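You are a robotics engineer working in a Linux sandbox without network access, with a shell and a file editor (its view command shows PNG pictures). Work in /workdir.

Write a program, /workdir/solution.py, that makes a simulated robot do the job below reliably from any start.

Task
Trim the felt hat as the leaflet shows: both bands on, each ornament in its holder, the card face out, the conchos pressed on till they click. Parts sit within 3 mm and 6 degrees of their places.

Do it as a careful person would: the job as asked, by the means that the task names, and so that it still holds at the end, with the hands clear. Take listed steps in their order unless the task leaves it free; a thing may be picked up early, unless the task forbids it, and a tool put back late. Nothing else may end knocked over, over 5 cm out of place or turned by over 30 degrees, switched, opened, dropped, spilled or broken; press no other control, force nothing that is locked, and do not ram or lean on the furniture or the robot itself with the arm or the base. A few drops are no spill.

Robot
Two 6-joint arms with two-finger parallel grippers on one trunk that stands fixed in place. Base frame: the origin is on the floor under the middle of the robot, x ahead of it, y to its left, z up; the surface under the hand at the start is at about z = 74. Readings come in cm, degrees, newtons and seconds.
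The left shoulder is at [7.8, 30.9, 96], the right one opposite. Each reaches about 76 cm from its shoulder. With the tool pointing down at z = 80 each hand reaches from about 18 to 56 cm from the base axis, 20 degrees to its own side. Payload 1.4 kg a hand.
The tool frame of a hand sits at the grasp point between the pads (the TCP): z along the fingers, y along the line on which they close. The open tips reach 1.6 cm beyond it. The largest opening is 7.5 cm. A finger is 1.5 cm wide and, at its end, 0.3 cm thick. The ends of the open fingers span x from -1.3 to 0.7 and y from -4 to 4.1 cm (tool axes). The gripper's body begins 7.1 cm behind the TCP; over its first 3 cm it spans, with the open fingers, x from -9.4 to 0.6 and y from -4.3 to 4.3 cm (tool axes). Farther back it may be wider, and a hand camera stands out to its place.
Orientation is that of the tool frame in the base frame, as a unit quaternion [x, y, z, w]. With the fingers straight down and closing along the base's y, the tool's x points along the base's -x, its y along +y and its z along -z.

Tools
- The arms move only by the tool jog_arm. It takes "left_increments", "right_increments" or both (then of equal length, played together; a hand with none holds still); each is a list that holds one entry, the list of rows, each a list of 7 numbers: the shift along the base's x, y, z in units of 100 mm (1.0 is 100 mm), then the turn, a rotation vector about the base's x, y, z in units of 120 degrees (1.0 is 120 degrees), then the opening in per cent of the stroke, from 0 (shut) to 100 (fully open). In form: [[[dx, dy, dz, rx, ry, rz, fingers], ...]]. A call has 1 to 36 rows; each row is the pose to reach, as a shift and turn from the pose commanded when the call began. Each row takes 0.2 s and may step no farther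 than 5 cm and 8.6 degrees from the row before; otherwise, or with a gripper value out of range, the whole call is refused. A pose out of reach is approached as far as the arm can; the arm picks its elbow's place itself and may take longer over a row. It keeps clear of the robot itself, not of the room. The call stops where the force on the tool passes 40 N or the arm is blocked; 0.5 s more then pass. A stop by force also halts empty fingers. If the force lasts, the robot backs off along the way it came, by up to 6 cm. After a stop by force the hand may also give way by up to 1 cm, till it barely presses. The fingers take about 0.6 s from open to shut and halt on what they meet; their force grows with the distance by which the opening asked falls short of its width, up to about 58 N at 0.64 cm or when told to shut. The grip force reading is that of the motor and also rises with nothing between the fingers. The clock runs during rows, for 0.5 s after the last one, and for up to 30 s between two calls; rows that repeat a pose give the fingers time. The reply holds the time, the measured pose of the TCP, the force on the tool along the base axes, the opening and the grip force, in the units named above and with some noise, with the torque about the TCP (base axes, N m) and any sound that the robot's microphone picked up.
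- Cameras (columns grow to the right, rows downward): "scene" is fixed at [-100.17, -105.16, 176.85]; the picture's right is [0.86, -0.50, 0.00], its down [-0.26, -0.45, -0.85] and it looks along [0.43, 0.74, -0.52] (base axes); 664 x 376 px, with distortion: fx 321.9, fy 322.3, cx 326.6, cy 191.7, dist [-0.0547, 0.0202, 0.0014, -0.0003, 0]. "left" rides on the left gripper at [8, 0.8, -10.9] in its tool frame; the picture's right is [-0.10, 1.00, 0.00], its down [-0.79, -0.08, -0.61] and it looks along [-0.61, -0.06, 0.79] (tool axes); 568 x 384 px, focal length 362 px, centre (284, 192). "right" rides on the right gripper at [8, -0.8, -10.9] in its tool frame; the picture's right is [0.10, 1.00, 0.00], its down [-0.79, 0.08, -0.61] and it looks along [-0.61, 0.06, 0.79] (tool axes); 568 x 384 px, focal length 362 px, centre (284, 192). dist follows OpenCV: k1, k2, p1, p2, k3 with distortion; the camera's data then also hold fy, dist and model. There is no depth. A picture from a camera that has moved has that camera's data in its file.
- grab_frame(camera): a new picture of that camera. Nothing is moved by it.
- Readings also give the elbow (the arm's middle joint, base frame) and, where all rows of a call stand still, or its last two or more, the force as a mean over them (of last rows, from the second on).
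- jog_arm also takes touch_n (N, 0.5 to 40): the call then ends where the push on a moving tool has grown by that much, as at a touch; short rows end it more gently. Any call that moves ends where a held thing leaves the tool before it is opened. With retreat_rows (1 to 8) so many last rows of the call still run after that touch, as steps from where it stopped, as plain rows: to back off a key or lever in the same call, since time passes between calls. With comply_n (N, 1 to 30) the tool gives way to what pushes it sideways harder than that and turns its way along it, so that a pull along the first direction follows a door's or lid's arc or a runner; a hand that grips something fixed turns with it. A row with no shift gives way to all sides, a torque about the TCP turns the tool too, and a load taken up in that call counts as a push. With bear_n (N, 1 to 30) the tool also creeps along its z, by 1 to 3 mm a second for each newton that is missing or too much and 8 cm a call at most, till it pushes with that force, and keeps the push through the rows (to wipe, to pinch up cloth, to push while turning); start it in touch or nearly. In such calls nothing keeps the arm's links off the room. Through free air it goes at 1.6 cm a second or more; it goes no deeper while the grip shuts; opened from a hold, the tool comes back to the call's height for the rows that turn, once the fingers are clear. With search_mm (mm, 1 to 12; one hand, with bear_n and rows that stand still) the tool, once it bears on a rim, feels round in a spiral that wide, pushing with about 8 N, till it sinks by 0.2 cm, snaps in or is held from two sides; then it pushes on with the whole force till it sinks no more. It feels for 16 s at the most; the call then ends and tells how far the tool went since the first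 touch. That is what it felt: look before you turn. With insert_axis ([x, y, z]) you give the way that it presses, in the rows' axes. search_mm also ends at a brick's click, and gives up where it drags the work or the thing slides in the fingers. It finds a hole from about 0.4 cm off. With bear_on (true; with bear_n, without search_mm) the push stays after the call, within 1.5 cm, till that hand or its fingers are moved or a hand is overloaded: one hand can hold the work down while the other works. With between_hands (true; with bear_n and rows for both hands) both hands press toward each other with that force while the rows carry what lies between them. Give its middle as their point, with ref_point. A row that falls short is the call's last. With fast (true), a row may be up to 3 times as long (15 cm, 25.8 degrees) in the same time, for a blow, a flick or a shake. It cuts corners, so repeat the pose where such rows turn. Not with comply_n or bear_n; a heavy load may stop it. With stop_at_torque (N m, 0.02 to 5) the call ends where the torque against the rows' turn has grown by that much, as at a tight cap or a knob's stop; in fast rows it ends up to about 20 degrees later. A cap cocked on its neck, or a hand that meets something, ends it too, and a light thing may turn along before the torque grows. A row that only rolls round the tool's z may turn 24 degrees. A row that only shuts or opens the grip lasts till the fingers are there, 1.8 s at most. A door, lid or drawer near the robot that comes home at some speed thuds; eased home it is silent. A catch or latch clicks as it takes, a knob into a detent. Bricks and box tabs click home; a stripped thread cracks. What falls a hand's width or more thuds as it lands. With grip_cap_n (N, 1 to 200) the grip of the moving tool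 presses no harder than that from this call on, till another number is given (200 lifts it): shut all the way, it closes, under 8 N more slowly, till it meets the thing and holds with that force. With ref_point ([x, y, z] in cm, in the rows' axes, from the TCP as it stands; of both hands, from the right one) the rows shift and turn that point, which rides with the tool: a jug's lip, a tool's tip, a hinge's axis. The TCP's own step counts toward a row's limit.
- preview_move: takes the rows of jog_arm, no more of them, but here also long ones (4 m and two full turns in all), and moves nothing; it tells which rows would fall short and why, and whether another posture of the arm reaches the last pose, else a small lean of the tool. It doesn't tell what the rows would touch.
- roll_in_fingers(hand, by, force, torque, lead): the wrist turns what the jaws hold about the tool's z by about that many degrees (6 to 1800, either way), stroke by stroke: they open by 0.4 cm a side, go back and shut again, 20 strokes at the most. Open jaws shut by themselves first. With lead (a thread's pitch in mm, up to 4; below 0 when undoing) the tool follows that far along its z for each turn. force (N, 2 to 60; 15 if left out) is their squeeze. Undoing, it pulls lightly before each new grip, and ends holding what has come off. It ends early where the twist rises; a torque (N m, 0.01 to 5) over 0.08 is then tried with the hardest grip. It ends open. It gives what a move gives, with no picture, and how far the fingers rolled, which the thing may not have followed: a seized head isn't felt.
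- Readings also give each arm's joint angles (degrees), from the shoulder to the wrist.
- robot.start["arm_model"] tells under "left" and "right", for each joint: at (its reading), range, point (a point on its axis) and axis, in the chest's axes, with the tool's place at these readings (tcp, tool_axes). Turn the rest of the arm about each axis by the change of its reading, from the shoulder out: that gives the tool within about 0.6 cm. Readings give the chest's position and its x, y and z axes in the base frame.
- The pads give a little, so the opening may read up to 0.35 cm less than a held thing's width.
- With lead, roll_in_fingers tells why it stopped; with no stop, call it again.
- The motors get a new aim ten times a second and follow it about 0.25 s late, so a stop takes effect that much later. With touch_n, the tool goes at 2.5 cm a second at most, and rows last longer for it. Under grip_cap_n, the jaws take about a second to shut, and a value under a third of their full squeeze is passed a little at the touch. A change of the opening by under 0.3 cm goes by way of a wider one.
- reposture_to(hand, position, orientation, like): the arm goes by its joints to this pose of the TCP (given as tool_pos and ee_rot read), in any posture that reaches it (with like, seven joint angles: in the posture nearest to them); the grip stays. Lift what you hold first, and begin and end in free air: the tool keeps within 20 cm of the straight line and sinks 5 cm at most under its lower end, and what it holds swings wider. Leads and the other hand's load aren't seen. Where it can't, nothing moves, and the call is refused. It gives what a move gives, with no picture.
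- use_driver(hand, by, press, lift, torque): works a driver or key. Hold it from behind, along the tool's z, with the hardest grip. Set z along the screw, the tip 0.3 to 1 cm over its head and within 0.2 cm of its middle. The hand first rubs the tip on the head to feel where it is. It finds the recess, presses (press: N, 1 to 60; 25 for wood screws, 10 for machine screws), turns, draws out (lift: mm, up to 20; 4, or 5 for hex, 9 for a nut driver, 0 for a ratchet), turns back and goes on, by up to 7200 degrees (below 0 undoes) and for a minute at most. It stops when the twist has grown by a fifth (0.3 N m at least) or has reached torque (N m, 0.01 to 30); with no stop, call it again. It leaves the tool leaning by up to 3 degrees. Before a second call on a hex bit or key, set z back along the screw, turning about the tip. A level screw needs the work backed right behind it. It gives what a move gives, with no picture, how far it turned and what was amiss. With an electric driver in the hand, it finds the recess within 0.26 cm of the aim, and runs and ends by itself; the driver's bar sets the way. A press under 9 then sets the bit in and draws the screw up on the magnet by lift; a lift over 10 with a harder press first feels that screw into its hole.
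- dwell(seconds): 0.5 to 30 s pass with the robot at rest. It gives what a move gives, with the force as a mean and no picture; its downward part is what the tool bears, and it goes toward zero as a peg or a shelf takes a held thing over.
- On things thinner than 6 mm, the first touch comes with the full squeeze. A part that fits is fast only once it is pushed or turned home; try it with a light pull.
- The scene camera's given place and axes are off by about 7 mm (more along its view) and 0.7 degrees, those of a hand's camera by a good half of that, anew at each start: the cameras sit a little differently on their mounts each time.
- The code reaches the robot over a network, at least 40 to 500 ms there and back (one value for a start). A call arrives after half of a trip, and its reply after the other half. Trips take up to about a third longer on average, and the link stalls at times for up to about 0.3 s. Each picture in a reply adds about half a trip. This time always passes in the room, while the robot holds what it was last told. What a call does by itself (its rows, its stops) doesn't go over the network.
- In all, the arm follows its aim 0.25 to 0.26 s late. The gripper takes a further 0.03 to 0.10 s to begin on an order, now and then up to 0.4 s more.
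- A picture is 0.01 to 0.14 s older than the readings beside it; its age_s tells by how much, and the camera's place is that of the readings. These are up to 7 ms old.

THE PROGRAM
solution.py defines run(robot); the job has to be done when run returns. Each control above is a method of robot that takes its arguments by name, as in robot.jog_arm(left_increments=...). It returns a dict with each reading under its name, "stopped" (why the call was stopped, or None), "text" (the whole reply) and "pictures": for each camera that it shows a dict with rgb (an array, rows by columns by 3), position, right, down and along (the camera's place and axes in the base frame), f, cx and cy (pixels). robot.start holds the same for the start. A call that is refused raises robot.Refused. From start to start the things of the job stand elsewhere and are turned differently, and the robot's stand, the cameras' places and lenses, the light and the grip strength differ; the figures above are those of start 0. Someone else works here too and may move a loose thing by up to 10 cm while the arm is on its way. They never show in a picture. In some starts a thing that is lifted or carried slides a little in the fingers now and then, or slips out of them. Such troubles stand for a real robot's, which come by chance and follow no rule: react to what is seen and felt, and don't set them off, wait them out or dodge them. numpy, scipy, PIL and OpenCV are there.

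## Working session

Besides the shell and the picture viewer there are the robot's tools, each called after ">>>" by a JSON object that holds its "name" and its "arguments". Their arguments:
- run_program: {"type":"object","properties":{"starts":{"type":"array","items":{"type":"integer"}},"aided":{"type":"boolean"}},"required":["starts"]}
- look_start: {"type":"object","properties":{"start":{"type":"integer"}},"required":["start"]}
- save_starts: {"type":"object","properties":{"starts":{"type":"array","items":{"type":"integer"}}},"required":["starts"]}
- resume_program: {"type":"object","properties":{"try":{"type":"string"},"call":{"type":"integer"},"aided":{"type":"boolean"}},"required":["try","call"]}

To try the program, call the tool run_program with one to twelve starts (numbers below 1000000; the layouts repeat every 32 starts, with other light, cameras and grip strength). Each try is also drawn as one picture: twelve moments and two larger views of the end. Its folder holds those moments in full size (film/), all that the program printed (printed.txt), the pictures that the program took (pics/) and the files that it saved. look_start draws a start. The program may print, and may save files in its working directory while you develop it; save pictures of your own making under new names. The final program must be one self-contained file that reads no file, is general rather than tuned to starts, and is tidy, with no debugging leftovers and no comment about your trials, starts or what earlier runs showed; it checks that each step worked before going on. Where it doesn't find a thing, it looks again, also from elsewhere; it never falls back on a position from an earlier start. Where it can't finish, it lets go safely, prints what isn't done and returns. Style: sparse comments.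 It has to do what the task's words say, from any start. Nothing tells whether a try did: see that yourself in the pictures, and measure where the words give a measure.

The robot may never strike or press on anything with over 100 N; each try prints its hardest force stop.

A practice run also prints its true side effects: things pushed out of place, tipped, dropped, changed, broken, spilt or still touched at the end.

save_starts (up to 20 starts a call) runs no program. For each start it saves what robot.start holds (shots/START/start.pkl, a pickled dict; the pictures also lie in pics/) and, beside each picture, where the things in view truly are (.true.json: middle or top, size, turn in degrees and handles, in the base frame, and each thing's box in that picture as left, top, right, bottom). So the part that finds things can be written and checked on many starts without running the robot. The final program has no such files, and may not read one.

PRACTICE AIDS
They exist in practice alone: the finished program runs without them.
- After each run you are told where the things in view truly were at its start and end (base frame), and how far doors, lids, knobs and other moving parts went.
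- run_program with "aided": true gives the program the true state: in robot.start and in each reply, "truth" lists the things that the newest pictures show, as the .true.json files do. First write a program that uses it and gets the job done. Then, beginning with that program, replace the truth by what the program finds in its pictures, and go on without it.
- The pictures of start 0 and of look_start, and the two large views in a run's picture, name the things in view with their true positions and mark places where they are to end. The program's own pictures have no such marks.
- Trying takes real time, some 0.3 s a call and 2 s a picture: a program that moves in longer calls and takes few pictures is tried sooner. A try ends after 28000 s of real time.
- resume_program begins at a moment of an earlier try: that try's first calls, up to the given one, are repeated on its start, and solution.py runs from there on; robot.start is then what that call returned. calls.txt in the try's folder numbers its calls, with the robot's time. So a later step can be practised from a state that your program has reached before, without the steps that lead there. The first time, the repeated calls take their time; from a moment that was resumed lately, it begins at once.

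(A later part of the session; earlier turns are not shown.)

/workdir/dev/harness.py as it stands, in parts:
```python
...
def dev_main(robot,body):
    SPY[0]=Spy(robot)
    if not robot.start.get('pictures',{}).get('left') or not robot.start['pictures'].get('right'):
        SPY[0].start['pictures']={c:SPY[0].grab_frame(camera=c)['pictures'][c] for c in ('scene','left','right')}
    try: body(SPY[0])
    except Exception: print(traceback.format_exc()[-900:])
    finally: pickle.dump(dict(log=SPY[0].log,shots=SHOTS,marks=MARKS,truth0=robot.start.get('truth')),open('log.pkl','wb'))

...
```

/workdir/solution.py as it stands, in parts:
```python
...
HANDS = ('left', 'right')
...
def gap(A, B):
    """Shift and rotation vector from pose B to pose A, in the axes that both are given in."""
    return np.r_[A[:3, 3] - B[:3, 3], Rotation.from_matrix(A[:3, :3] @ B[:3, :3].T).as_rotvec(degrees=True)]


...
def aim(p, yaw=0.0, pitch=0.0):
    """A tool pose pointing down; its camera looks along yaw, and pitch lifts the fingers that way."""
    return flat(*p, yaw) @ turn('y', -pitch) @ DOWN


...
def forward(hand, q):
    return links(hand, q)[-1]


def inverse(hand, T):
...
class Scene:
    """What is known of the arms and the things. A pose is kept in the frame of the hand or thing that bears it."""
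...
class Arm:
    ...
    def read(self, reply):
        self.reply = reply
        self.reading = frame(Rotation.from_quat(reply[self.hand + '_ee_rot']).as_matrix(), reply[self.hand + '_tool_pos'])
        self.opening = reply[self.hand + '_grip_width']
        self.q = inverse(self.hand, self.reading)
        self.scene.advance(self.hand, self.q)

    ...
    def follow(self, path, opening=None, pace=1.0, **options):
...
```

```bash
cd /workdir && cat dev/src/35_scene.py dev/src/40_motion.py
```

```text
MOUNT = {'left': shift(8.0, 0.79, -10.87) @ turn('z', 95.58) @ turn('x', -37.74),
         'right': shift(8.02, -0.78, -10.96) @ turn('z', 84.44) @ turn('x', -37.77)}
PLAY = np.array([0.15, 0.18, 0.15, 0.25, 0.35, 0.25])
FINGER_TIP = np.array([(0.8, 0.16, 1.2), (0.8, -0.1, 1.2), (-0.4, -0.15, 1), (-3.5, 0, -2.5), (0.8, 0.62, -1.5)])
FINGER_ROOT = np.array([(0.8, 0.62, -1.5), (0.8, 0, -1.5), (-3.5, 0, -2.5), (-8, 0.3, -7), (0.8, 2.6, -6.3)])
LYING = (1.0, 1.0, 0.02, 0.05, 0.05, 5)


class Scene:
    """What is known of the arms and the things. A pose is kept in the frame of the hand or thing that bears it."""

    def __init__(self):
        self.value, self.slot, self.cov = {}, {}, np.zeros((0, 0))
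        self.bearer, self.joints = {}, {}
        for hand in HANDS:
            self.assume((hand, 'offset'), np.zeros(6), (1.1, 1.4, 1.4, 1.8, 1.8, 2))
            self.assume((hand, 'play'), np.zeros(6), PLAY)
            self.assume((hand, 'mount'), MOUNT[hand], (0.22, 0.25, 0.45, 0.25, 0.25, 0.25))

    def copy(self):
        other = Scene.__new__(Scene)
        other.__dict__ = {key: value.copy() for key, value in self.__dict__.items()}
        return other

    def assume(self, key, value, spread, pivot=(0, 0, 0)):
        if key not in self.slot:
            self.slot[key] = slice(len(self.cov), len(self.cov) + 6)
            self.cov = np.pad(self.cov, (0, 6))
        self.value[key] = value
        self.cov[self.slot[key]] = self.cov[:, self.slot[key]] = 0
        self.doubt(key, spread, pivot)

    def doubt(self, key, spread, pivot=(0, 0, 0)):
        root = np.eye(6)
        root[:3, 3:] = np.radians(np.cross(pivot, np.eye(3))).T
        self.cov[self.slot[key], self.slot[key]] += (root * np.square(spread)) @ root.T

    def put(self, name, pose, spread=LYING, bearer=None, pivot=(0, 0, 0)):
        self.assume(name, pose, spread, pivot)
        self.bearer[name] = bearer

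    def hand_over(self, name, bearer, spread):
        """Give a thing to another bearer without losing what is known of its place."""
        keys = self.chain(name) + self.chain(bearer)
        pose = inv(self[bearer]) @ self[name]
        A = self.sensitivity(keys, lambda: inv(self[name]) @ self[bearer])
        slot = self.slot[name]
        self.cov[slot] = A @ self.cov
        self.cov[:, slot] = self.cov @ A.T
        self.value[name], self.bearer[name] = pose, bearer
        self.doubt(name, spread)

    def forget(self, name):
        self.bearer.pop(name, None)

    def __contains__(self, name):
        return name in self.bearer

    def __getitem__(self, name):
        if name in HANDS:
            return forward(name, self.joints[name] + self.error(name))
        return self[self.bearer[name]] @ self.value[name] if name else np.eye(4)

    def chain(self, name):
        if name in HANDS:
            return [(name, 'offset'), (name, 'play')]
        return [name] + self.chain(self.bearer[name]) if name in self else []

    def error(self, hand):
        return self.value[hand, 'offset'] + self.value[hand, 'play']

    def camera(self, hand):
        return self[hand] @ self.value[hand, 'mount']

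    def advance(self, hand, q):
        """The part of the joints' error that depends on posture fades as the arm moves."""
        keep = np.exp(-np.abs(q - self.joints.get(hand, q)).max() / 25 - 0.03)
        play = self.slot[hand, 'play']
        self.joints[hand] = q
        self.value[hand, 'play'] = keep * self.value[hand, 'play']
        self.cov[play] *= keep
        self.cov[:, play] *= keep
        self.doubt((hand, 'play'), PLAY * np.sqrt(1 - keep ** 2))

    def step(self, key, d):
        value = self.value[key]
        self.value[key] = value @ screw(d) if value.ndim == 2 else value + d

    def distance(self, P, skip=(), within=4):
        """Signed distance to the room and the things that no hand holds; true only up to within."""
        d = np.minimum(P[..., 2] - TABLE, robot_solid(P))
        for name, bearer in self.bearer.items():
            if bearer not in HANDS and name not in skip:
                kind, Q = KINDS[name], carry(inv(self[name]), P)
                near = ((Q - kind.middle) ** 2).sum(-1) < (kind.extent + within) ** 2
                if near.any():
                    d[near] = np.minimum(d[near], kind.solid(Q[near]))
        return d

    def clear_line(self, eye, target, skip=(), margin=0.1):
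        return self.distance(target + unit(eye - target) * np.geomspace(0.6, 14, 24)[:, None], skip).min() > margin

    def eye(self, name, hand):
        return self.value[hand, 'mount'] if name == 'fingers' else inv(self[name]) @ self.camera(hand)

    def sensitivity(self, keys, view):
        """How the state moves a thing, in its own frame, relative to the pose that view() gives in that frame."""
        before, A = view(), np.zeros((6, len(self.cov)))
        for key in set(keys):
            value = self.value[key]
            for k in range(6):
                self.step(key, np.eye(6)[k] * 1e-4)
                T = before @ inv(view())
                A[:, self.slot[key].start + k] = 1e4 * np.r_[T[:3, 3], np.degrees([T[2, 1], T[0, 2], T[1, 0]])]
                self.value[key] = value
        return A

    def seen_motion(self, name, hand):
        return self.sensitivity(self.chain(name) + self.chain(hand) + [(hand, 'mount')], lambda: self.eye(name, hand))

    def free_pixels(self, picture):
        if picture.free is None:
            mask = np.ones(picture.size[::-1], np.uint8)
            mask[300:] = mask[:2] = mask[:, :2] = mask[:, -2:] = 0
            for side, part in itertools.product((1, -1), (FINGER_TIP, FINGER_ROOT)):
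                Q = carry(inv(self.value[picture.hand, 'mount']), (part + (0, picture.opening / 2, 0)) * (1, side, 1))
                cv2.fillConvexPoly(mask, cv2.convexHull(picture.project(Q).astype(np.int32)), 0)
            picture.free = cv2.erode(mask, np.ones((7, 7), np.uint8)) > 0
        return picture.free

    def in_view(self, name, picture, eye):
        if name == 'fingers':
            return finger_edges(picture.opening)
        edges = KINDS[name].edges
        ray = unit(eye[:3, 3] - edges[:, :3])
        seen = picture.look_up(self.free_pixels(picture), picture.project(carry(inv(eye), edges[:, :3])))
        seen &= faces(edges, ray) & (np.abs((ray * edges[:, 3:6]).sum(1)) < 0.985)
        edges, ray = edges[seen], ray[seen]
        P = edges[:, :3] + edges[:, 18:19] * unit(np.cross(edges[:, 3:6], ray))
        P = P[:, None] + ray[:, None] * np.geomspace(0.35, 16, 22)[:, None]
        others = self.distance(carry(self.camera(picture.hand) @ inv(eye), P), [name], 0)
        return edges[np.minimum(others, KINDS[name].solid(P)).min(1, initial=1) > -0.08]

    def track(self, name, picture):
        """Fit a thing to a picture. Returns how many of its edge points were found, and how many should show."""
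        hand = picture.hand
        self.advance(hand, picture.q)
        start = self.eye(name, hand)
        edges = self.in_view(name, picture, start)
        if len(edges) < 8:
            return 0, 0
        A = self.seen_motion(name, hand)
        S = A @ self.cov @ A.T + 1e-8 * np.eye(6)
        u, normal, J = sight(edges, start, picture)
        blur = np.sqrt(np.einsum('mij,jk,mik->m', J, S, J).mean())
        move, reach = np.zeros(6), (3, 2, 2)
        if blur > 2:
            draws = np.random.default_rng(0).standard_normal((1200, 6))
            root, best, some = np.linalg.cholesky(S), np.zeros(6), slice(0, None, len(edges) // 90 + 1)
            for scale, smooth in ((1.2, 3), (0.4, 2), (0.15, 1.2)):
                z = np.r_[[best], best + draws * scale]
                score = picture.response(edges[some], u[some] + np.einsum('mij,kj->kmi', J[some], z @ root.T), normal[some], smooth).sum(1)
                best = z[(score - 0.1 * (z * z).sum(1)).argmax()]
            move, reach = root @ best, (6, 4, 3, 2, 2)
            edges = self.in_view(name, picture, inv(screw(move)) @ start)
            if len(edges) < 8:
                return 0, 0
        prior, trust = np.linalg.inv(S), edges[:, 19] / (1 + edges[:, 19].sum() / 60)
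        for pixels in reach:
            u, normal, J = sight(edges, inv(screw(move)) @ start, picture)
            miss, strength = picture.find_edges(edges, u, normal, pixels, 0.65 * (name == 'hat'))
            J = (J * normal[..., None]).sum(1)
            d = np.zeros(6)
            for _ in range(3):
                weight = trust * (strength > 0.08) / (1 + ((miss - J @ d) / max(pixels / 4, 0.7)) ** 2)
                information = J.T @ (J * weight[:, None])
                d = np.linalg.solve(information + prior, J.T @ (weight * miss) - prior @ move)
            move = gap(screw(move) @ screw(d), np.eye(4))
        found = int(((strength > 0.08) & (np.abs(miss - J @ d) < 0.9)).sum())
        if found >= max(6, 0.45 * len(edges)) and move @ prior @ move < 30:
            self.surprise = [move @ prior @ move, blur]
            self.absorb(name, hand, inv(screw(move)) @ start, information)
            return found, len(edges)
        return 0, len(edges)

    def absorb(self, name, hand, eye, information):
        for _ in range(2):
            A = self.seen_motion(name, hand)
            gain = self.cov @ A.T
            S = A @ gain + 1e-8 * np.eye(6)
            d = gain @ np.linalg.solve(S, gap(self.eye(name, hand) @ inv(eye), np.eye(4)))
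            for key, slot in self.slot.items():
                self.step(key, d[slot])
        self.cov = self.cov - gain @ np.linalg.solve(np.eye(6) + information @ S, information) @ gain.T
        self.cov = (self.cov + self.cov.T) / 2

    def watch(self, picture, first=()):
        """Fit every thing that a picture shows, the best-defined ones first."""
        self.advance(picture.hand, picture.q)
        names = [name for name, bearer in self.bearer.items() if bearer not in HANDS or name in first]
        worth = {name: self.in_view(name, picture, self.eye(name, picture.hand))[:, 19].sum() for name in names}
        counts = {name: self.track(name, picture) for name in sorted(names, key=lambda name: -worth[name]) if worth[name]}
        for name in [name for name, (found, expected) in counts.items() if expected and not found]:
            counts[name] = self.track(name, picture)
        return {name: counts.get(name, (0, 0)) for name in self.bearer}

    def guesses(self, name, picture, centre, radius, yaws):
        """The poses on a grid that fit a picture best."""
        self.advance(picture.hand, picture.q)
        camera, free = self.camera(picture.hand), self.free_pixels(picture)
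        edges = KINDS[name].edges
        edges = edges[np.random.default_rng(0).permutation(len(edges))[:90]]
        steps = np.arange(-radius, radius + 0.1, 0.9)
        places = np.array([(x, y, 0) for x in steps for y in steps]) + centre
        scores = []
        for yaw in yaws:
            R = turn('z', yaw)
            P = carry(R, edges[:, :3]) + places[:, None]
            T, ray = carry(R, edges[:, 3:6]), unit(camera[:3, 3] - P)
            Q = carry(inv(camera), P + edges[:, 18:19] * unit(np.cross(T, ray)))
            u = picture.project(Q)
            tangent = unit(picture.project(Q + 0.01 * T @ camera[:3, :3]) - u)
            seen = picture.look_up(free, u) & faces(edges, ray @ R[:3, :3])
            scores.append((picture.response(edges, u, tangent[..., ::-1] * (-1, 1), 3) * seen).sum(1))
        scores, best = np.array(scores), []
        for _ in range(4):
            k, m = np.unravel_index(scores.argmax(), scores.shape)
            best.append((scores[k, m], flat(*places[m], yaws[k])))
            scores[np.ix_(np.abs(wrap(np.array(yaws) - yaws[k])) < 20, np.linalg.norm(places - places[m], axis=1) < 3)] = -9
        return best

    def locate(self, name, pictures, centre, radius, yaws, spread=LYING):
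        """Search the pictures for a thing that lies at the height of centre."""
        self.forget(name)
        guesses = [(score, pose, k) for k, picture in enumerate(pictures)
                   for score, pose in self.guesses(name, picture, centre, radius, yaws)]
        best, most = None, KINDS[name].enough
        for _, pose, k in sorted(guesses, key=lambda guess: -guess[0])[:8]:
            trial = self.copy()
            trial.put(name, pose, spread)
            counts = np.array([trial.track(name, picture) for picture in pictures[k:] + pictures[:k]])
            merit = 1.5 * counts[:, 0].sum() - 0.5 * counts[:, 1].sum()
            if merit > most:
                best, most = trial, merit
        if best:
            self.__dict__ = best.__dict__
        return best is not None


# ---------------------------------------------------------------- motion

STROKE = 7.5
DRAG = np.array([0.3, 0.9, 0.7, 0.55, 0.55, 0.6])
FINGER = np.array([(0.5, 0.15, 1.22, 0.2), (-0.4, 0.15, 1.2, 0.2), (0.5, 0.2, 0.4, 0.25), (-1.1, 0.2, 0.4, 0.25),
                   (0.5, 0.3, -0.8, 0.3), (-0.7, 0.3, -0.8, 0.3), (-1.9, 0.3, -0.8, 0.3),
                   (0.3, 0.55, -2.5, 0.5), (-1.6, 0.5, -2.5, 0.5), (-3.4, 0.45, -2.5, 0.45),
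                   (0, 1.1, -4.4, 0.8), (-2.8, 1, -4.4, 0.8), (-5.6, 0.9, -4.3, 0.7),
                   (-0.3, 1.5, -6, 1.1), (-4.4, 1.5, -6, 1.1), (-8.5, 1.5, -6, 1.1)])
PALM = np.array([(x, y, -8.6, 1.5) for x in (-8, -4.4, -0.9) for y in (-2.9, 0, 2.9)]
                + [(-4.4, 0, -12, 3.2), (-4.4, 0, -16.6, 3.5), (3.5, 0, -12.5, 2), (8.6, 0, -11.8, 2.7)])


class Failed(Exception):
    pass


class Arm:
    def __init__(self, robot, scene, hand):
        self.robot, self.scene, self.hand = robot, scene, hand
        self.read(robot.start)
        self.sent, self.asked = self.reading, self.opening
        self.drag = np.array([DRAG, DRAG])
        self.picture = self.develop(robot.start)

    def read(self, reply):
        self.reply = reply
        self.reading = frame(Rotation.from_quat(reply[self.hand + '_ee_rot']).as_matrix(), reply[self.hand + '_tool_pos'])
        self.opening = reply[self.hand + '_grip_width']
        self.q = inverse(self.hand, self.reading)
        self.scene.advance(self.hand, self.q)

    def develop(self, reply):
        return Picture(self.hand, reply['pictures'][self.hand], self.q, self.opening)

    def look(self):
        """Take a picture and fit the things in it. Returns (found, expected) edge points by name."""
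        self.picture = self.develop(self.robot.grab_frame(camera=self.hand))
        return self.scene.watch(self.picture, [self.load])

    @property
    def tool(self):
        self.scene.joints[self.hand] = self.q
        return self.scene[self.hand]

    @property
    def load(self):
        return next((name for name, holder in self.scene.bearer.items() if holder == self.hand), None)

    def joints_for(self, T):
        q = inverse(self.hand, T)
        return None if q is None else q - self.scene.error(self.hand)

    def play(self, joints, opening=None, **options):
        """Run through joint targets, one a row. Returns why the robot stopped early, or None."""
        self.asked = self.asked if opening is None else opening
        poses, last = [], self.sent
        for T in (forward(self.hand, q) for q in joints):
            d = gap(T, last)
            n = int(max(np.linalg.norm(d[:3]) / 4.5, np.linalg.norm(d[3:]) / 8)) + 1
            poses += [moved(last, d * k / n) for k in range(1, n + 1)]
            last = T
        for k in range(0, len(poses), 36):
            rows = [[*map(float, gap(T, self.sent) / (10, 10, 10, 120, 120, 120)),
                     float(np.clip(100 * self.asked / STROKE, 0, 100))] for T in poses[k:k + 36]]
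            self.read(self.robot.jog_arm(**{self.hand + '_increments': [rows]}, **options))
            self.sent = poses[k:k + 36][-1]
            if self.reply['stopped'] or 'short' in self.reply['text']:
                self.sent = self.reading
                return self.reply['stopped'] or 'a row fell short'
        return None

    def lead(self, change):
        """How far each joint's command must run ahead to overcome its friction."""
        return np.where(change > 0, self.drag[0], -self.drag[1]) * np.clip(np.abs(change) / 0.1, 0, 1)

    def follow(self, path, opening=None, pace=1.0, **options):
        joints, last = [], self.q
        for q in path:
            speed = max(np.linalg.norm(gap(forward(self.hand, q), forward(self.hand, last))[:3]) / 2.2, np.abs(q - last).max() / 6)
            n = int(speed / pace) + 1
            joints += [last + (q - last) * k / n + self.lead(q - last) for k in range(1, n + 1)]
            last = q
        return self.play(joints + joints[-1:], opening, **options)

    def straight(self, start, goal):
        d = gap(goal, start)
        n = int(max(np.linalg.norm(d[:3]), np.linalg.norm(d[3:]) / 4)) + 1
        path = [self.joints_for(moved(start, d * k / n)) for k in range(1, n + 1)]
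        return path if min(map(slack, path)) > 0.5 else None

    def slide(self, goal, opening=None, pace=0.6, **options):
        path = self.straight(self.tool, goal)
        if path is None:
            raise Failed('a place is out of reach')
        return self.follow(path, opening, pace, **options)

    def set_fingers(self, opening, **options):
        return self.play([self.q] * 4, opening, **options)

    def nudge(self, goal, point=(0, 0, 0)):
        """One small step that brings a point of the tool to its goal; returns what is left of the way."""
        at = shift(*point)
        error = self.scene.error(self.hand)
        now = forward(self.hand, self.q + error) @ at
        J = np.array([gap(forward(self.hand, self.q + error + 0.01 * e) @ at, now) / 0.01 for e in np.eye(6)]).T
        weight = np.array([1, 1, 0.6, 0.08, 0.08, 0.08])
        J, want, free = J * weight[:, None], gap(goal @ at, now) * weight, np.ones(6)
        for _ in range(3):
            change = np.linalg.solve((J * free).T @ (J * free) + 3e-4 * np.eye(6), (J * free).T @ want)
            free *= np.abs(change) > (0.05, 0.15, 0.12, 0.15, 0.35, 0.35)
        change *= free
        before, command = self.q, self.q + change + self.lead(change)
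        self.play([command])
        lag, went = (command - self.q) * np.sign(change), (self.q - before) * np.sign(change)
        for k in np.flatnonzero(change):
            way = int(change[k] < 0)
            learnt = 0.3 * self.drag[way, k] + 0.7 * lag[k] if went[k] > 0.06 else self.drag[way, k] + 0.15
            self.drag[way, k] = np.clip(learnt, 0.2 * DRAG[k], 2 * DRAG[k])
        return gap(goal @ at, self.tool @ at)[:3]

    def settle(self, goal, point=(0, 0, 0), tolerance=0.1, tries=6):
        for _ in range(tries):
            left = gap(goal @ shift(*point), self.tool @ shift(*point))
            if np.linalg.norm(left * (1, 1, 0.6, 0.06, 0.06, 0.06)) < tolerance:
                break
            self.nudge(goal, point)

    def clearance(self, joints, opening, cargo=None, skip=(), tips=0):
        """The least distance between the arm, with what it carries, and the room, for each posture."""
        finger = FINGER + (0, opening / 2, 0, 0) - np.outer(FINGER[:, 2] > 0, (0, 0, 0, tips))
        balls = np.vstack([finger, finger * (1, -1, 1, 1), PALM] + ([] if cargo is None else [cargo]))
        points = []
        for q in joints:
            _, elbow, wrist, _, tool = links(self.hand, q + self.scene.error(self.hand))
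            points.append(np.r_[carry(tool, balls[:, :3]), np.linspace(wrist[:3, 3], elbow[:3, 3], 6)])
        return (self.scene.distance(np.array(points), skip) - np.r_[balls[:, 3], [4] * 6]).min(1)

    def cargo(self):
        if self.load:
            balls = KINDS[self.load].balls
            return np.c_[carry(self.scene.value[self.load], balls[:, :3]), balls[:, 3]]

    def route(self, goal, opening):
        """A short path through free air, by up to two raised stops."""
        start, end = self.q, self.joints_for(goal)
        if slack(end) < 0.5:
            raise Failed('a place is out of reach')
        cargo, rng = self.cargo(), np.random.default_rng(0)
        room = self.clearance([start, end], opening, cargo)
        ends = np.array([self.tool[:3, 3], goal[:3, 3]])
        best, cheapest = None, np.inf
        for attempt in range(400):
            stops = [self.joints_for(shift(*(BASE[self.hand] - T[:3, 3]) * (1, 1, 0) * rng.uniform(0, 0.4) * (rng.random() < 0.6)
                                           + rng.normal(0, 1, 3) * attempt / 60 + (0, 0, rng.uniform(0, 14))) @ T)
                     for T in (self.tool, goal) if attempt and rng.random() < 0.8]
            if min(map(slack, stops), default=9) < 3:
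                continue
            corners = np.array([start, *stops, end])
            lengths = np.abs(np.diff(corners, axis=0) * (1, 1, 1, 0.6, 0.6, 0.3)).max(1)
            if lengths.sum() < cheapest:
                path = np.vstack([np.linspace(a, b, int(n / 1.5) + 3)[1:] for a, b, n in zip(corners, corners[1:], lengths)])
                places = np.array([forward(self.hand, q + self.scene.error(self.hand))[:3, 3] for q in path])
                wanted = np.minimum(2.2, (room + 0.25 * np.linalg.norm(places[:, None] - ends, axis=2)).min(1) - 0.3)
                if (self.clearance(path, opening, cargo) > wanted).all():
                    best, cheapest = corners[1:], lengths.sum()
            if best is not None and (attempt == 0 or attempt > 60):
                return best
        raise Failed('there is no free way')

    def travel(self, goal, opening=None):
        corners = self.route(goal, max(self.opening, opening or 0))
        return self.follow([q for q in corners for _ in range(2)][:-1], opening, 0.7 if self.load else 1.0)


    def gaze(self, target, distance, yaw, tilt):
        """The tool pose whose camera sees the target above the fingers, along yaw and tilted from the vertical."""
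        T = aim((0, 0, 0), yaw, tilt - 26)
        return shift(*(target - distance * aim((0, 0, 0), yaw, tilt)[:3, 2] - (T @ MOUNT[self.hand])[:3, 3])) @ T

    def view(self, target, yaws, tilt=35, distance=22, skip=()):
        """Look at a point from a free place, along one of the yaws (the first is best). Returns None if there is none."""
        options = []
        for (k, yaw), lean, more in itertools.product(enumerate(yaws), (0, -10, 10, -20, 20), (0, 4, 9, 16)):
            T = self.gaze(target, distance + more, yaw, tilt + lean)
            if slack(self.joints_for(T)) > 5:
                options.append((k + abs(lean) / 12 + more / 5, T))
        opening = self.opening if self.load else STROKE
        for _, T in sorted(options, key=lambda option: option[0]):
            if (self.clearance([self.joints_for(T)], opening, self.cargo())[0] > 2
                    and self.scene.clear_line((T @ MOUNT[self.hand])[:3, 3], target, skip)):
                try:
                    self.travel(T, None if self.load else STROKE)
                except Failed:
                    continue
                return self.look()
```

```bash
cd /workdir && cat dev/harness.py dev/e8.py dev/load.py dev/ed.py
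```

```text
# ======== dev harness (not part of the final program)
import pickle, traceback, zlib, base64, time
np.set_printoptions(precision=2,suppress=True,linewidth=200)
TRUE={'hat':'western felt hat','leather band':'leather hat band','bead band':'turquoise bead hat band','feather board':'feather board','pick board':'hat pick board','leaflet':'hat trimming leaflet',
 'pheasant':'barred pheasant feather','teal':'teal feather','red':'red feather','flower':'dried button flower','star':'star hat pick','heart':'heart hat pick','daisy':'daisy hat pick','card':'small playing card'}
class Spy:
    def __init__(s,robot):
        s.r=robot; s.start=dict(robot.start); s.Refused=robot.Refused; s.log=[]; s.truth={}; s.n=0; s.scene=None; s.note(robot.start); s.t=0
    def note(s,r):
        for t in r.get('truth',[]): s.truth[t['name'] if 'concho' not in t['name'] else ('concho',len([1 for u in r['truth'][:r['truth'].index(t)] if 'concho' in u['name']]))]=t
    def __getattr__(s,name):
        def call(**kw):
            r=getattr(s.r,name)(**kw); s.n+=1; s.note(r); s.t=r.get('time',s.t)
            s.log.append(dict(n=s.n,name=name,kw=kw,r={k:v for k,v in r.items() if k!='pictures'}))
            if r.get('stopped') or 'sound' in r.get('text','') or 'short' in r.get('text',''): say('CALL',[l[:150] for l in r['text'].splitlines() if not l.startswith(('left','right','chest','time','truth'))])
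            return r
        return call
SPY=[None]; SHOTS=[]; MARKS={}
def say(*a): print('[%d %ds]'%(SPY[0].n,SPY[0].t),*a,flush=True)
_look=Arm.look
def look(self):
    out=_look(self); p=self.picture
    SHOTS.append(dict(n=SPY[0].n,hand=self.hand,q=p.q,opening=p.opening,scene=self.scene.copy().__dict__,counts=out,truth=SPY[0].log[-1]['r'].get('truth')))
    SHOTS[-1]['scene']['cov']=SHOTS[-1]['scene']['cov'].astype(np.float32)
    return out
Arm.look=look
def cnt(r,*names): return ' '.join('%s %d/%d'%(k[:7],*v) for k,v in (r or {}).items() if v[1] and (not names or k in names))
def tru(n):
    t=SPY[0].truth.get(TRUE.get(n,n)); return t and (t['centre'],t['yaw'],t['tilt'],t['foot_top_z'])
def truepose(n):
    t=SPY[0].truth[TRUE[n]]; T=flat(*t['centre'][:2],{'leather band':t['centre'][2]-1.4,'bead band':t['centre'][2]}.get(n,74),t['yaw'])
    return T@shift(y=0.45) if n=='leather band' else T
def dev_main(robot,body):
    SPY[0]=Spy(robot)
    if not robot.start.get('pictures',{}).get('left') or not robot.start['pictures'].get('right'):
        SPY[0].start['pictures']={c:SPY[0].grab_frame(camera=c)['pictures'][c] for c in ('scene','left','right')}
    try: body(SPY[0])
    except Exception: print(traceback.format_exc()[-900:])
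    finally: pickle.dump(dict(log=SPY[0].log,shots=SHOTS,marks=MARKS,truth0=robot.start.get('truth')),open('log.pkl','wb'))

def setup(robot):
    sc=Scene(); A={h:Arm(robot,sc,h) for h in HANDS}
    for h in HANDS: sc.track('fingers',A[h].picture)
    for n in ('feather board','pick board','hat','leather band','bead band'): sc.put(n,truepose(n),(.05,.05,.02,.03,.03,.4))
    for n in ('leather band','bead band'):
        if np.hypot(*(sc[n]-sc['hat'])[:2,3])<3: sc.put(n,SEATS[n][1]@turn('z',heading(sc[n])-heading(sc['hat'])),(.1,.1,.03,.1,.1,1),'hat')
    for n,(b,x) in RACKS.items(): sc.put(n,shift(x,11.78,.8),(.06,.06,.02,2.5,2.5,4),b)
    for h,b in (('left','feather board'),('right','pick board')):
        c=carry(sc[b],(0,-4,0))
        for dx,dy,z,yaw in ((-1,0,99,0),(0,4,96,-55),(0,-4,96,55)):
            A[h].travel(aim((c[0]+dx,c[1]+dy,z),yaw),7.5); r=A[h].look(); sc.track('fingers',A[h].picture)
    if TRUE['leaflet'] in SPY[0].truth: sc.put('leaflet',truepose('leaflet'),(.1,.1,.02,.03,.03,.6))
    return sc,A
def where(n,ref='leather band'):
    t=SPY[0].truth[TRUE[n]]; return carry(inv(truepose(ref)),t['centre']),t['yaw']-SPY[0].truth[TRUE[ref]]['yaw'],t['tilt'],t['foot_top_z'][0]
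def face_grasps(name):
    K=KINDS[name]
    if name=='flower': return [(aim((0,0,10.5),yaw,p),2.1,abs(p)/40) for yaw in (0,90,180) for p in range(-20,41,10)]
    z=K.length-(1.5 if name in FEATHERS else .8)
    return [(aim((0,0,z),yaw,p),2*K.depth,abs(p)/40) for yaw in (0,180) for p in range(-30,41,10)]
def edge_grasps(name):
    K=KINDS[name]; z={'card':5.3}.get(name,7.2 if name in PICKS else K.length-3.5)
    return [(aim((0,0,z),90,p),2*K.width,abs(p-20)/40) for p in range(0,41,10)]
def choose(sc,a,name,grasps):
    S=sc[SEATS[name][0]]@SEATS[name][1]; best=[]
    for G,w,cost in grasps:
        poses=[B@shift(z=h)@G for B in (sc[name],S) for h in (0,2,4.2)]; q=[a.joints_for(T) for T in poses]; sl=min(map(slack,q))
        if sl<3: continue
        c=a.clearance(q,w+.7,skip=[name]).min(); vis=all(sc.clear_line((T@MOUNT[a.hand])[:3,3],carry(S,(0,0,2.45)),[name,'leather band']) for T in poses[4:])
        best.append((cost+max(0,12-sl)/6+6*max(0,.6-c)+3*(not vis),sl,c,vis,G,w))
    best.sort(key=lambda b:b[0]); say(name,'plan',np.round(best[0][:4],2),np.round(best[0][4][:3,[0,2]].T.ravel(),2)); return best[0][4:]
def do(sc,a,name,grasps):
    K=KINDS[name]; top=carry(sc[name],(0,0,K.length*.65)); y=heading(sc[name])+90
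    say(cnt(a.view(top,[y,y-25,y+25],58,23,[name]),name),sc.value[name][:3,2])
    G,w=choose(sc,a,name,grasps); at=lambda h: sc[name]@shift(z=h)@G
    a.travel(at(K.length-G[2,3]+3.5),w+2.2); r=a.look(); a.slide(at(K.length-G[2,3]+2)); a.settle(at(K.length-G[2,3]+1.8),tries=3)
    a.slide(at(.3)); a.settle(at(0),tries=3); r2=a.look(); a.settle(at(0),tries=3); say('pre',cnt(r,name),cnt(r2,name),gap(a.tool,at(0)))
    a.set_fingers(0,grip_cap_n=25); a.set_fingers(0); d=gap(inv(G)@inv(sc[name])@a.tool,np.eye(4))
    sc.put(name,inv(G@screw(d*(1,0,1,0,1,0))),(.1,.1,.1,1.5,1.5,2),a.hand,G[:3,3]); up=a.tool[:3,:3]@sc.value[name][:3,2]
    say('grip',a.opening,a.reply[a.hand+'_gripper_force'],cnt(a.look(),name))
    a.slide(shift(*4.2*up)@a.tool,pace=.4); r=a.look(); say('lift',cnt(r,name),gap(G@sc.value[name],np.eye(4)),tru(name),carry(sc[name],(0,0,K.length/2)))
    seat=lambda h: sc['leather band']@SEATS[name][1]@shift(z=h); goal=lambda h: seat(h)@inv(sc.value[name]); tip=lambda: sc.value[name][:3,3]
    a.travel(goal(5)); mouth=1.5 if name=='card' else 2.42
    for h in (4,3.3,2.8,2.4,2,1.6,1.1,.6,.15):
        if h==4: sc.doubt(name,(.02,.02,.02,.5,.5,.3),G[:3,3]); a.look()
        a.nudge(goal(h),tip())
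        if h>2.5: a.settle(goal(h),tip(),.08,3)
        if h in(3.3,2.8,2.4,2,1.1,.15):
            sc.doubt('hat',(.03,.03,0,0,0,.1)); sc.doubt('leather band',(.01,.01,0,0,0,.2)); r=a.look()
            say(h,cnt(r,name,'leather band'),gap(inv(seat(h))@sc[name],np.eye(4)),a.reply[a.hand+'_wrist_force'],*where(name))
    a.set_fingers(w+.8); sc.put(name,SEATS[name][1],(.08,.08,.1,3,3,4),'leather band'); a.look(); say('open',*where(name))
    a.slide(shift(z=K.length-G[2,3]+3)@a.tool,pace=.4); r=a.look(); say('up',cnt(r,name),*where(name))
    y=heading(sc[name])+90; r=a.view(carry(sc[name],(0,0,K.length/2)),[y+d for d in ((-35,-55,-15) if a.hand=='left' else (35,55,15))],50,25,[name])
    say('check',cnt(r,name,'leather band'),gap(inv(SEATS[name][1])@sc.value[name],np.eye(4)),*where(name),tru('hat')[:2],tru('leather band')[1])
def body(robot):
    sc,A=setup(robot); L,R=A['left'],A['right']; L.travel(aim((24,42,100)))
    for n,g in (('card',face_grasps),('star',face_grasps),('heart',edge_grasps),('daisy',face_grasps)): do(sc,R,n,g(n))
    R.travel(aim((24,-42,100)))
    for n,g in (('flower',face_grasps),('red',face_grasps),('teal',edge_grasps),('pheasant',face_grasps)): do(sc,L,n,g(n))
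def run(robot): dev_main(robot,body)
import sys,pickle,glob,time,os
for f in sorted(glob.glob('/workdir/dev/src/[0-9]*.py')): exec(compile(open(f).read(),f,'exec'))
np.set_printoptions(precision=2,suppress=True,linewidth=200)
TRUE={'hat':'western felt hat','leather band':'leather hat band','bead band':'turquoise bead hat band','feather board':'feather board','pick board':'hat pick board','leaflet':'hat trimming leaflet',
 'pheasant':'barred pheasant feather','teal':'teal feather','red':'red feather','flower':'dried button flower','star':'star hat pick','heart':'heart hat pick','daisy':'daisy hat pick','card':'small playing card'}
def readq(r,h): return inverse(h,frame(Rotation.from_quat(r[h+'_ee_rot']).as_matrix(),r[h+'_tool_pos']))
def oldlog(f,n=None):
    st,L=pickle.load(open(f,'rb')); S=[e for e in L if e['kind']=='shot'][:n]; tr={}
    for r in [st]+[e['g'] for e in S]:
        for t in r.get('truth',[]): tr[t['name'] if 'concho' not in t['name'] else ('concho',)+tuple(t['centre'])]=t
    return st,[Picture(e['h'],e['g']['pictures'][e['h']],readq(e['r'],e['h']),e['r'][e['h']+'_grip_width']) for e in S],tr
def truepose(n,tr):
    t=tr[TRUE[n]]; T=flat(*t['centre'][:2],{'leather band':74.8,'bead band':76}.get(n,74),t['yaw'])
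    return T@shift(y=0.45) if n=='leather band' else T
def overlay(sc,p,k=2,names=None):
    I=cv2.resize(np.clip(p.rgb,0,255).astype(np.uint8),None,fx=k,fy=k,interpolation=cv2.INTER_CUBIC)
    for n in names or sc.bearer:
        eye=sc.eye(n,p.hand); E=sc.in_view(n,p,eye)
        if not len(E): continue
        u,nn,_=sight(E,eye,p); o,s=p.find_edges(E,u,nn,2,.65*(n=='hat'))
        for a,ok in zip(u,(s>.1)&(abs(o)<.9)): cv2.circle(I,tuple(np.rint((a+.5)*k-.5).astype(int)),1,(0,255,0) if ok else (255,0,255),-1)
    return I
def tile(ims,cols,out='/workdir/tmp/a.png'):
    ims=list(ims); ims+=[0*ims[0]]*(-len(ims)%cols); cv2.imwrite(out,np.vstack([np.hstack(ims[i:i+cols]) for i in range(0,len(ims),cols)])[...,::-1])
import json
from PIL import Image
def shots(run):
    """the logged looks of a run: dicts with .pic (Picture), .sc (Scene without cov)"""
    L=pickle.load(open(f'/workdir/runs/{run}/log.pkl','rb'))
    grabs=[e['n'] for e in L['log'] if e['name']=='grab_frame']
    files=sorted(f for f in glob.glob(f'/workdir/runs/{run}/pics/*.png') if not os.path.basename(f).startswith('000_'))
    files.sort(key=lambda f:int(os.path.basename(f).split('_')[0])); files=dict(zip(grabs,files[-len(grabs):]))
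    out=[]
    for s in L['shots']:
        f=files[s['n']]; j=json.load(open(f[:-4]+'.json')); rgb=np.array(Image.open(f).convert('RGB'))
        k=lambda *a: next(j[x] for x in a if x in j)
        s['data']=dict(rgb=rgb,f=k('f','fx'),cx=j['cx'],cy=j['cy']); s['file']=os.path.basename(f)[:-4]
        s['pic']=Picture(s['hand'],s['data'],s['q'],s['opening']); sc=Scene(); sc.__dict__.update(s['scene']); sc.bearer=s['scene'].get('bearer',s['scene'].get('holder'))
        if 'cov' not in s['scene']: sc.cov=np.zeros((6*len(sc.slot),)*2)
        s['sc']=sc; s['tr']={t['name']:t for t in s.get('truth') or []}; out.append(s)
    return out,L
def rectify(s,T,xr,zr,k=40,grid=True):
    """picture on the plane y=0 of frame T"""
    x,z=np.meshgrid(np.arange(xr[0],xr[1],1/k),np.arange(zr[1],zr[0],-1/k))
    u=s['pic'].project(carry(inv(s['sc'].camera(s['hand']))@T,np.stack([x,0*x,z],-1))).astype(np.float32)
    I=cv2.remap(s['data']['rgb'],u[...,0],u[...,1],cv2.INTER_CUBIC)
    if grid:
        for a in range(int(np.ceil(xr[0])),int(np.ceil(xr[1]))):
            for b in range(int(np.ceil(zr[0])),int(np.ceil(zr[1]))):
                cv2.circle(I,(int(round((a-xr[0])*k)),int(round((zr[1]-b)*k))),1,(0,255,0),-1)
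        for b in range(int(np.ceil(zr[0])),int(np.ceil(zr[1]))): cv2.putText(I,str(b),(0,int((zr[1]-b)*k)+4),0,.4,(255,255,255),1)
    return I
def edit(f,*pairs):
    f='/workdir/'+f; s=open(f).read()
    for a,b in pairs:
        assert a in s,a
        s=s.replace(a,b)
    open(f,'w').write(s)
def between(f,a,b,new):
    f='/workdir/'+f; s=open(f).read(); i=s.index(a); j=s.index(b,i) if b else len(s)
    open(f,'w').write(s[:i]+new+s[j:])
```

```bash
cd /workdir && ls runs tmp | head -80; cat dev/v2.py dev/j2.py dev/hist.py; cat runs/014_start7/printed.txt | cut -c1-220 | head -60
```

```text
runs:
003_start11
004_start3
005_start3
006_start19
006_start2
006_start30
007_start1
007_start2
007_start3
008_start0
008_start1
008_start10
008_start11
008_start2
008_start3
008_start37
008_start4
008_start6
008_start7
008_start8
008_start9
009_start2
009_start3
010_start1
011_start10
011_start7
012_start7
013_start0
014_start7

tmp:
a.png
b.png
fits.pkl
fits2.pkl
g0.png
g1.png
g2.png
g3.png
g4.png
g5.png
g6.png
g7.png
play.npy
tracks19.pkl
tracks2.pkl
tracks30.pkl
exec(open('/workdir/dev/load.py').read())
# usage: run name:n ... -> crops round the tip of the thing
S,L=shots(sys.argv[1]); S={s['n']:s for s in S}; out=[]; raw='raw' in sys.argv
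for a in sys.argv[2:]:
    if ':' not in a: continue
    name,n=a.split(':'); s=S[int(n)]; sc=s['sc']; name={'leather':'leather band','bead':'bead band'}.get(name,name.replace('_',' '))
    u=s['pic'].project(carry(inv(sc.eye(name,s['hand'])),np.array([0,0,1.5]))); k=3
    I=cv2.resize(s['data']['rgb'],None,fx=k,fy=k,interpolation=cv2.INTER_CUBIC) if raw else overlay(sc,s['pic'],k)
    I=cv2.getRectSubPix(I,(420,450),tuple(map(float,np.clip(u,(70,75),(498,309))*k))); cv2.putText(I,a,(3,14),0,.55,(0,255,0),2); out.append(I)
tile(out,4)
exec(open('/workdir/dev/load.py').read())
def jlog(run):
    L=pickle.load(open(f'/workdir/runs/{run}/log.pkl','rb')); out=[]; sent={}; last={}
    for e in L['log']:
        r=e['r']
        if 'left_tool_pos' not in r: continue
        for h in HANDS:
            T=frame(Rotation.from_quat(r[h+'_ee_rot']).as_matrix(),r[h+'_tool_pos'])
            if h+'_increments' in e['kw']:
                rows=e['kw'][h+'_increments'][0]
                if 'sent' in e: sent[h]=e['sent'][h]
                if h not in sent: sent[h]=None
                if sent[h] is None: sent[h]=L.get('start',{}).get(h)
                out.append(dict(n=e['n'],h=h,rows=np.array(rows),q0=last.get(h),q1=inverse(h,T),T=T,stop=r['stopped'] or 'short' in r['text'],f=r[h+'_wrist_force'],t=r['time']))
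            last[h]=inverse(h,T)
    return out,L
if __name__=='__main__':
    O,L=jlog('014_start7'); L0=pickle.load(open('/workdir/runs/011_start7/log.pkl','rb'))['log'][-1]['r']
    sent={h:frame(Rotation.from_quat(L0[h+'_ee_rot']).as_matrix(),L0[h+'_tool_pos']) for h in HANDS}
    for o in O:
        h=o['h']; sent[h]=moved(sent[h],o['rows'][-1][:6]*(10,10,10,120,120,120)); c=inverse(h,sent[h])
        if o['stop']: sent[h]=o['T']
        if 89<o['n']<116 or 342<o['n']<370: print(o['n'],len(o['rows']),'ask',c-o['q0'],'went',o['q1']-o['q0'],'' if o['n'] not in (100,360) else o['q1'])
    print([e['r']['text'][-420:] for e in L['log'] if e['n']==164])
import pickle,sys
L=pickle.load(open(f'/workdir/runs/{sys.argv[1]}/log.pkl','rb'))
last={}; t0=0
for e in L['log']:
    t0=e['r'].get('time',t0)
    for t in e['r'].get('truth',[]):
        if any(k in t['name'] for k in sys.argv[2:]):
            v=(t['centre'],t['yaw'],t['tilt'])
            if last.get(t['name'])!=v: last[t['name']]=v; print(e['n'],t0,t['name'][:8],*v)
[18 160s] card 34/40 [-0.   -0.01  1.  ]
[18 160s] card plan [ 3.1  19.91  0.21  1.  ] [ 0.87 -0.   -0.5  -0.5   0.   -0.87]
[32 177s] pre card 9/18  [0.06 0.06 0.19 0.63 0.15 0.18]
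[35 180s] grip 0.05 18.2 
[37 182s] lift card 16/19 [ 0.16 -0.11 -0.35 -0.42 -1.28  1.73] ([44.7, -32.1, 82.0], -93.0, 1, [79.0, 85.0]) [ 44.72 -32.12  81.9 ]
[47 197s] 3.3 leather 15/28 card 15/18 [0.01 0.04 0.03 0.21 0.07 0.12] [-2.4, -2.0, 1.1] [ 0.61 -9.23  6.8 ] -2.0 1 78.3
[52 202s] 2.8 leather 14/25 card 16/19 [-0.15  0.12  0.14  0.03  0.17  0.18] [2.8, 2.3, -1.5] [ 0.51 -9.24  6.4 ] -2.0 1 77.9
[54 204s] 2.4 leather 16/28 card 15/18 [ 0.03 -0.19  0.04 -0.42  0.01  0.22] [-0.7, 0.5, 1.6] [ 0.73 -9.52  5.9 ] -2.0 0 77.4
[56 206s] 2 leather 20/25 card 16/19 [-0.04 -0.11  0.01 -0.38  0.05  0.33] [-0.3, 0.5, 3.2] [ 0.62 -9.33  5.5 ] -2.0 1 77.0
[59 208s] 1.1 leather 16/24 card 14/19 [-0.28  0.03  0.77 -0.06  0.72  0.28] [-1.4, -1.6, 8.9] [ 0.51 -9.24  5.4 ] -2.0 0 76.9
[62 211s] 0.15 leather 17/24 card 0/19 [-0.9   0.17  1.62  0.48  2.7   0.54] [-1.1, -4.7, 17.3] [ 0.11 -9.16  5.4 ] -1.0 2 76.9
[64 213s] open [ 0.09 -8.96  5.4 ] -1.0 1 76.9
[66 217s] up card 0/13 [ 0.05 -8.37  5.3 ] 1.0 17 76.9
[68 221s] check leather 141/161 card 0/45 [ 0.   -0.03  0.   -1.9  -0.2  -5.55] [ 0.05 -8.37  5.3 ] 1.0 17 76.9 ([38.1, -7.8, 79.6], -90.0) -94.0
[70 227s] star 16/24 [-0.04  0.03  1.  ]
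[70 227s] star plan [ 0.5  10.5   0.77  1.  ] [-0.98  0.    0.17 -0.17  0.   -0.98]
[83 242s] pre star 0/25 star 0/25 [-0.08 -0.1   0.02 -0.95  0.38  0.17]
[86 244s] grip 0.53 28.4 
[88 247s] lift star 0/10 [-0.24  0.    0.06  0.    1.59  0.  ] ([44.7, -49.5, 82.9], -93.0, 5, [78.9, 86.9]) [ 44.69 -49.5   82.96]
[100 264s] 3.3 leather 30/51 star 0/15 [ 0.13 -0.41  0.06 -0.59 -1.14  0.8 ] [0.9, -1.9, -2.2] [ 6.26 -8.23  7.7 ] 8.0 2 78.2
[105 268s] 2.8 leather 31/52 star 0/12 [ 0.31 -0.27  0.08 -0.83 -0.97  0.26] [2.3, 1.2, -1.1] [ 6.24 -8.03  7.2 ] 8.0 2 77.8
[107 270s] 2.4 leather 32/51 star 0/15 [ 0.38 -0.74  0.03 -1.4  -1.02  0.2 ] [-0.4, 0.6, 2.4] [ 6.47 -8.42  6.7 ] 8.0 2 77.3
[109 271s] 2 leather 33/52 star 0/12 [ 0.41 -0.89 -0.12 -1.73 -1.11  0.2 ] [0.0, 1.1, 1.5] [ 6.48 -8.52  6.2 ] 8.0 3 76.8
[112 273s] 1.1 leather 23/51 star 6/12 [ 0.44 -0.81 -0.04 -2.   -1.49  0.36] [0.5, -0.6, 2.1] [ 6.46 -8.32  5.4 ] 8.0 3 75.9
[115 276s] 0.15 leather 0/53 star 6/12 [ 0.43 -0.75  0.04 -1.56 -1.27  0.25] [0.0, 0.0, 3.4] [ 6.46 -8.32  4.5 ] 8.0 3 75.0
[117 278s] open [  3.42 -10.64   0.5 ] -75.0 88 74.2
[119 281s] up star 0/22 [  3.42 -10.64   0.5 ] -75.0 88 74.2
[121 286s] check leather 104/125 star 0/28 [-0.  0.  0.  0.  0.  0.] [  3.42 -10.64   0.5 ] -75.0 88 74.2 ([38.1, -7.8, 79.6], -90.0) -94.0
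[123 290s] heart 22/36 [-0.03  0.06  1.  ]
[123 290s] heart plan [ 3.8  18.22  0.05  1.  ] [-0.   -0.77 -0.64  0.    0.64 -0.77]
[137 303s] pre heart 23/37 heart 0/34 [ 0.01 -0.08  0.14 -0.14 -0.29 -0.3 ]
[140 306s] grip 1.97 21.0 heart 13/24
[142 308s] lift heart 21/35 [ 0.03  0.03 -0.03 -0.64 -0.56 -0.21] ([45.8, -38.2, 83.2], -94.0, 4, [79.4, 86.9]) [ 45.9  -38.14  83.21]
[153 320s] 3.3 leather 13/26 heart 21/36 [-0.13  0.13  0.17  0.62  0.11  0.31] [-0.1, -1.0, 0.8] [ 8.86 -5.34  7.5 ] 14.0 0 78.3
[158 324s] 2.8 leather 25/40 heart 23/36 [ 0.06 -0.17 -0.07  0.07 -0.45  0.14] [-1.7, -3.4, -0.9] [ 9.08 -5.53  6.7 ] 14.0 1 77.5
[160 326s] 2.4 leather 35/54 heart 22/36 [ 0.09 -0.28  0.11 -0.37 -0.46  0.14] [-0.9, -1.4, 1.9] [ 9.08 -5.63  6.5 ] 14.0 1 77.3
[162 328s] 2 leather 35/53 heart 23/36 [-0.02 -0.09  0.25 -0.   -0.25  0.05] [0.6, 0.2, 2.5] [ 8.97 -5.44  6.2 ] 14.0 1 77.0
[164 330s] CALL []
[165 330s] 1.1 leather 33/59 heart 19/30 [-0.08  0.07  0.61  0.41 -0.11 -0.12] [0.5, 0.7, 3.2] [ 8.86 -5.34  5.7 ] 14.0 1 76.5
[166 332s] CALL []
[167 333s] CALL []
[168 333s] 0.15 leather 37/59 heart 18/30 [-0.03  0.    1.5   0.33 -0.27 -0.12] [-1.0, -0.3, 2.6] [ 8.86 -5.34  5.7 ] 14.0 1 76.5
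[170 336s] open [ 8.87 -5.44  4.  ] 14.0 3 74.8
[172 340s] up heart 21/33 [ 8.87 -5.44  4.  ] 14.0 3 74.8
[174 343s] check leather 75/81 heart 30/38 [-0.02 -0.01  0.01  1.52 -1.83  1.23] [ 8.87 -5.44  4.  ] 14.0 3 74.8 ([38.1, -7.8, 79.6], -90.0) -94.0
[176 348s] daisy 22/35 [-0.05  0.05  1.  ]
[176 348s] daisy plan [ 0.   24.29  0.9   1.  ] [-1.  0.  0.  0.  0. -1.]
[190 362s] pre daisy 30/40 daisy 17/37 [-0.35 -0.05 -0.68  0.2   1.05  0.28]
[193 365s] grip 0.52 27.3 
[195 367s] lift daisy 7/14 [-0.15  0.42  0.78  2.58 -0.08  0.01] ([45.4, -44.1, 82.5], -93.0, 4, [78.6, 86.5]) [ 45.65 -43.85  82.66]
[206 380s] 3.3 leather 16/29 daisy 0/12 [ 0.2  -0.06 -0.06  0.06 -0.13  0.12] [-4.2, -1.5, 0.1] [11.05 -2.28  7.4 ] 19.0 2 78.0
[211 384s] 2.8 leather 15/28 daisy 0/12 [ 0.17 -0.07 -0.08 -0.2  -0.1   0.09] [2.8, 0.0, -1.6] [11.06 -2.38  6.9 ] 19.0 3 77.5
[213 386s] 2.4 leather 16/27 daisy 0/12 [ 0.22 -0.04  0.02 -0.26 -0.16  0.22] [-0.1, -0.2, 2.7] [10.96 -2.29  6.6 ] 19.0 2 77.2
[215 388s] 2 leather 15/28 daisy 0/12 [ 0.19  0.09  0.35 -0.07 -0.16  0.23] [2.8, -0.6, 6.7] [10.95 -2.19  6.5 ] 19.0 2 77.2
[218 390s] 1.1 leather 15/26 daisy 0/13 [-0.    0.28  1.16  0.46  0.33  0.24] [1.7, -0.8, 16.1] [10.74 -2.1   6.5 ] 19.0 5 77.1
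[221 392s] 0.15 leather 17/33 [-2.1   0.34  1.6   0.55  5.51  0.08] [-0.9, -1.0, 17.8] [ 9.82 -2.54  5.8 ] 19.0 18 76.8
[223 395s] open [ 9.55 -4.96  2.7 ] 68.0 47 73.9
[225 398s] up  [ 9.55 -4.96  2.7 ] 68.0 47 73.9
[227 405s] check leather 74/116 daisy 0/41 [0. 0. 0. 0. 0. 0.] [ 9.54 -4.86  2.7 ] 68.0 47 73.9 ([38.2, -7.6, 79.6], -90.0) -93.0
[230 413s] flower 16/19 [ 0.01 -0.01  1.  ]
```

View /workdir/start0/pics/000_scene.png

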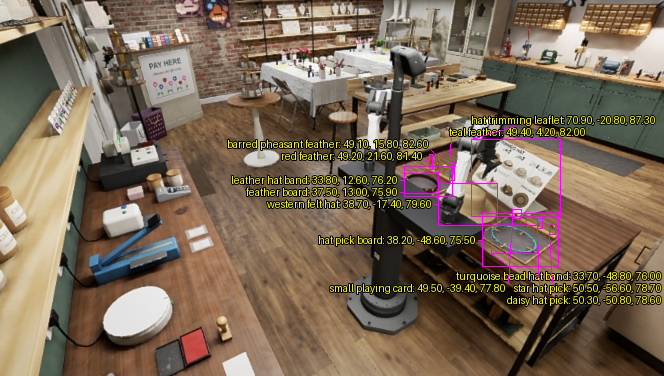

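```bash
cd /workdir && cat > dev/e9.py <<'EOF'
def body(robot):
    sc=Scene(); A={h:Arm(robot,sc,h) for h in HANDS}; REC=MARKS.setdefault('rec',[])
    def both(tag,seq):
        kw={}
        for h in HANDS:
            poses=[forward(h,Q[h]+d) for d in seq]
            kw[h+'_increments']=[[[*map(float,gap(T,A[h].sent)/(10,10,10,120,120,120)),100.] for T in poses]]; A[h].sent=poses[-1]
        r=robot.jog_arm(**kw)
        for h in HANDS: A[h].read(r)
        REC.append((tag,np.array(seq),np.array([A[h].q-Q[h] for h in HANDS]),r['time']))
    Q={}
    for h,s in (('left',1),('right',-1)):
        T=aim((31,s*19,95),-s*40,10); A[h].follow([inverse(h,T)]); Q[h]=inverse(h,T)
    w=np.array([.5,1,-1,1,1,1.])
    for x in np.r_[np.arange(0,3.6,.15),np.arange(3.6,-3.6,-.15),np.arange(-3.6,3,.15)]: both('stair',[x*w])
    for sgn in (1,-1):
      for n in (2,6):
        for x in (0,0,.15,.3):
            both('back',[-sgn*2*w,-sgn*4*w]); both('app%d'%n,[sgn*w*v for v in np.linspace(-4,1+x,n+1)[1:]])
    both('zero',[0*w])
    for sgn in (1,-1):
        for x in np.arange(.6,3.5,.2): both('pulse',[sgn*x*w,0*w])
def run(robot): dev_main(robot,body)
EOF
cat dev/src/[0-9]*.py dev/harness.py dev/e9.py > solution.py
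```

```text
(no output)
```

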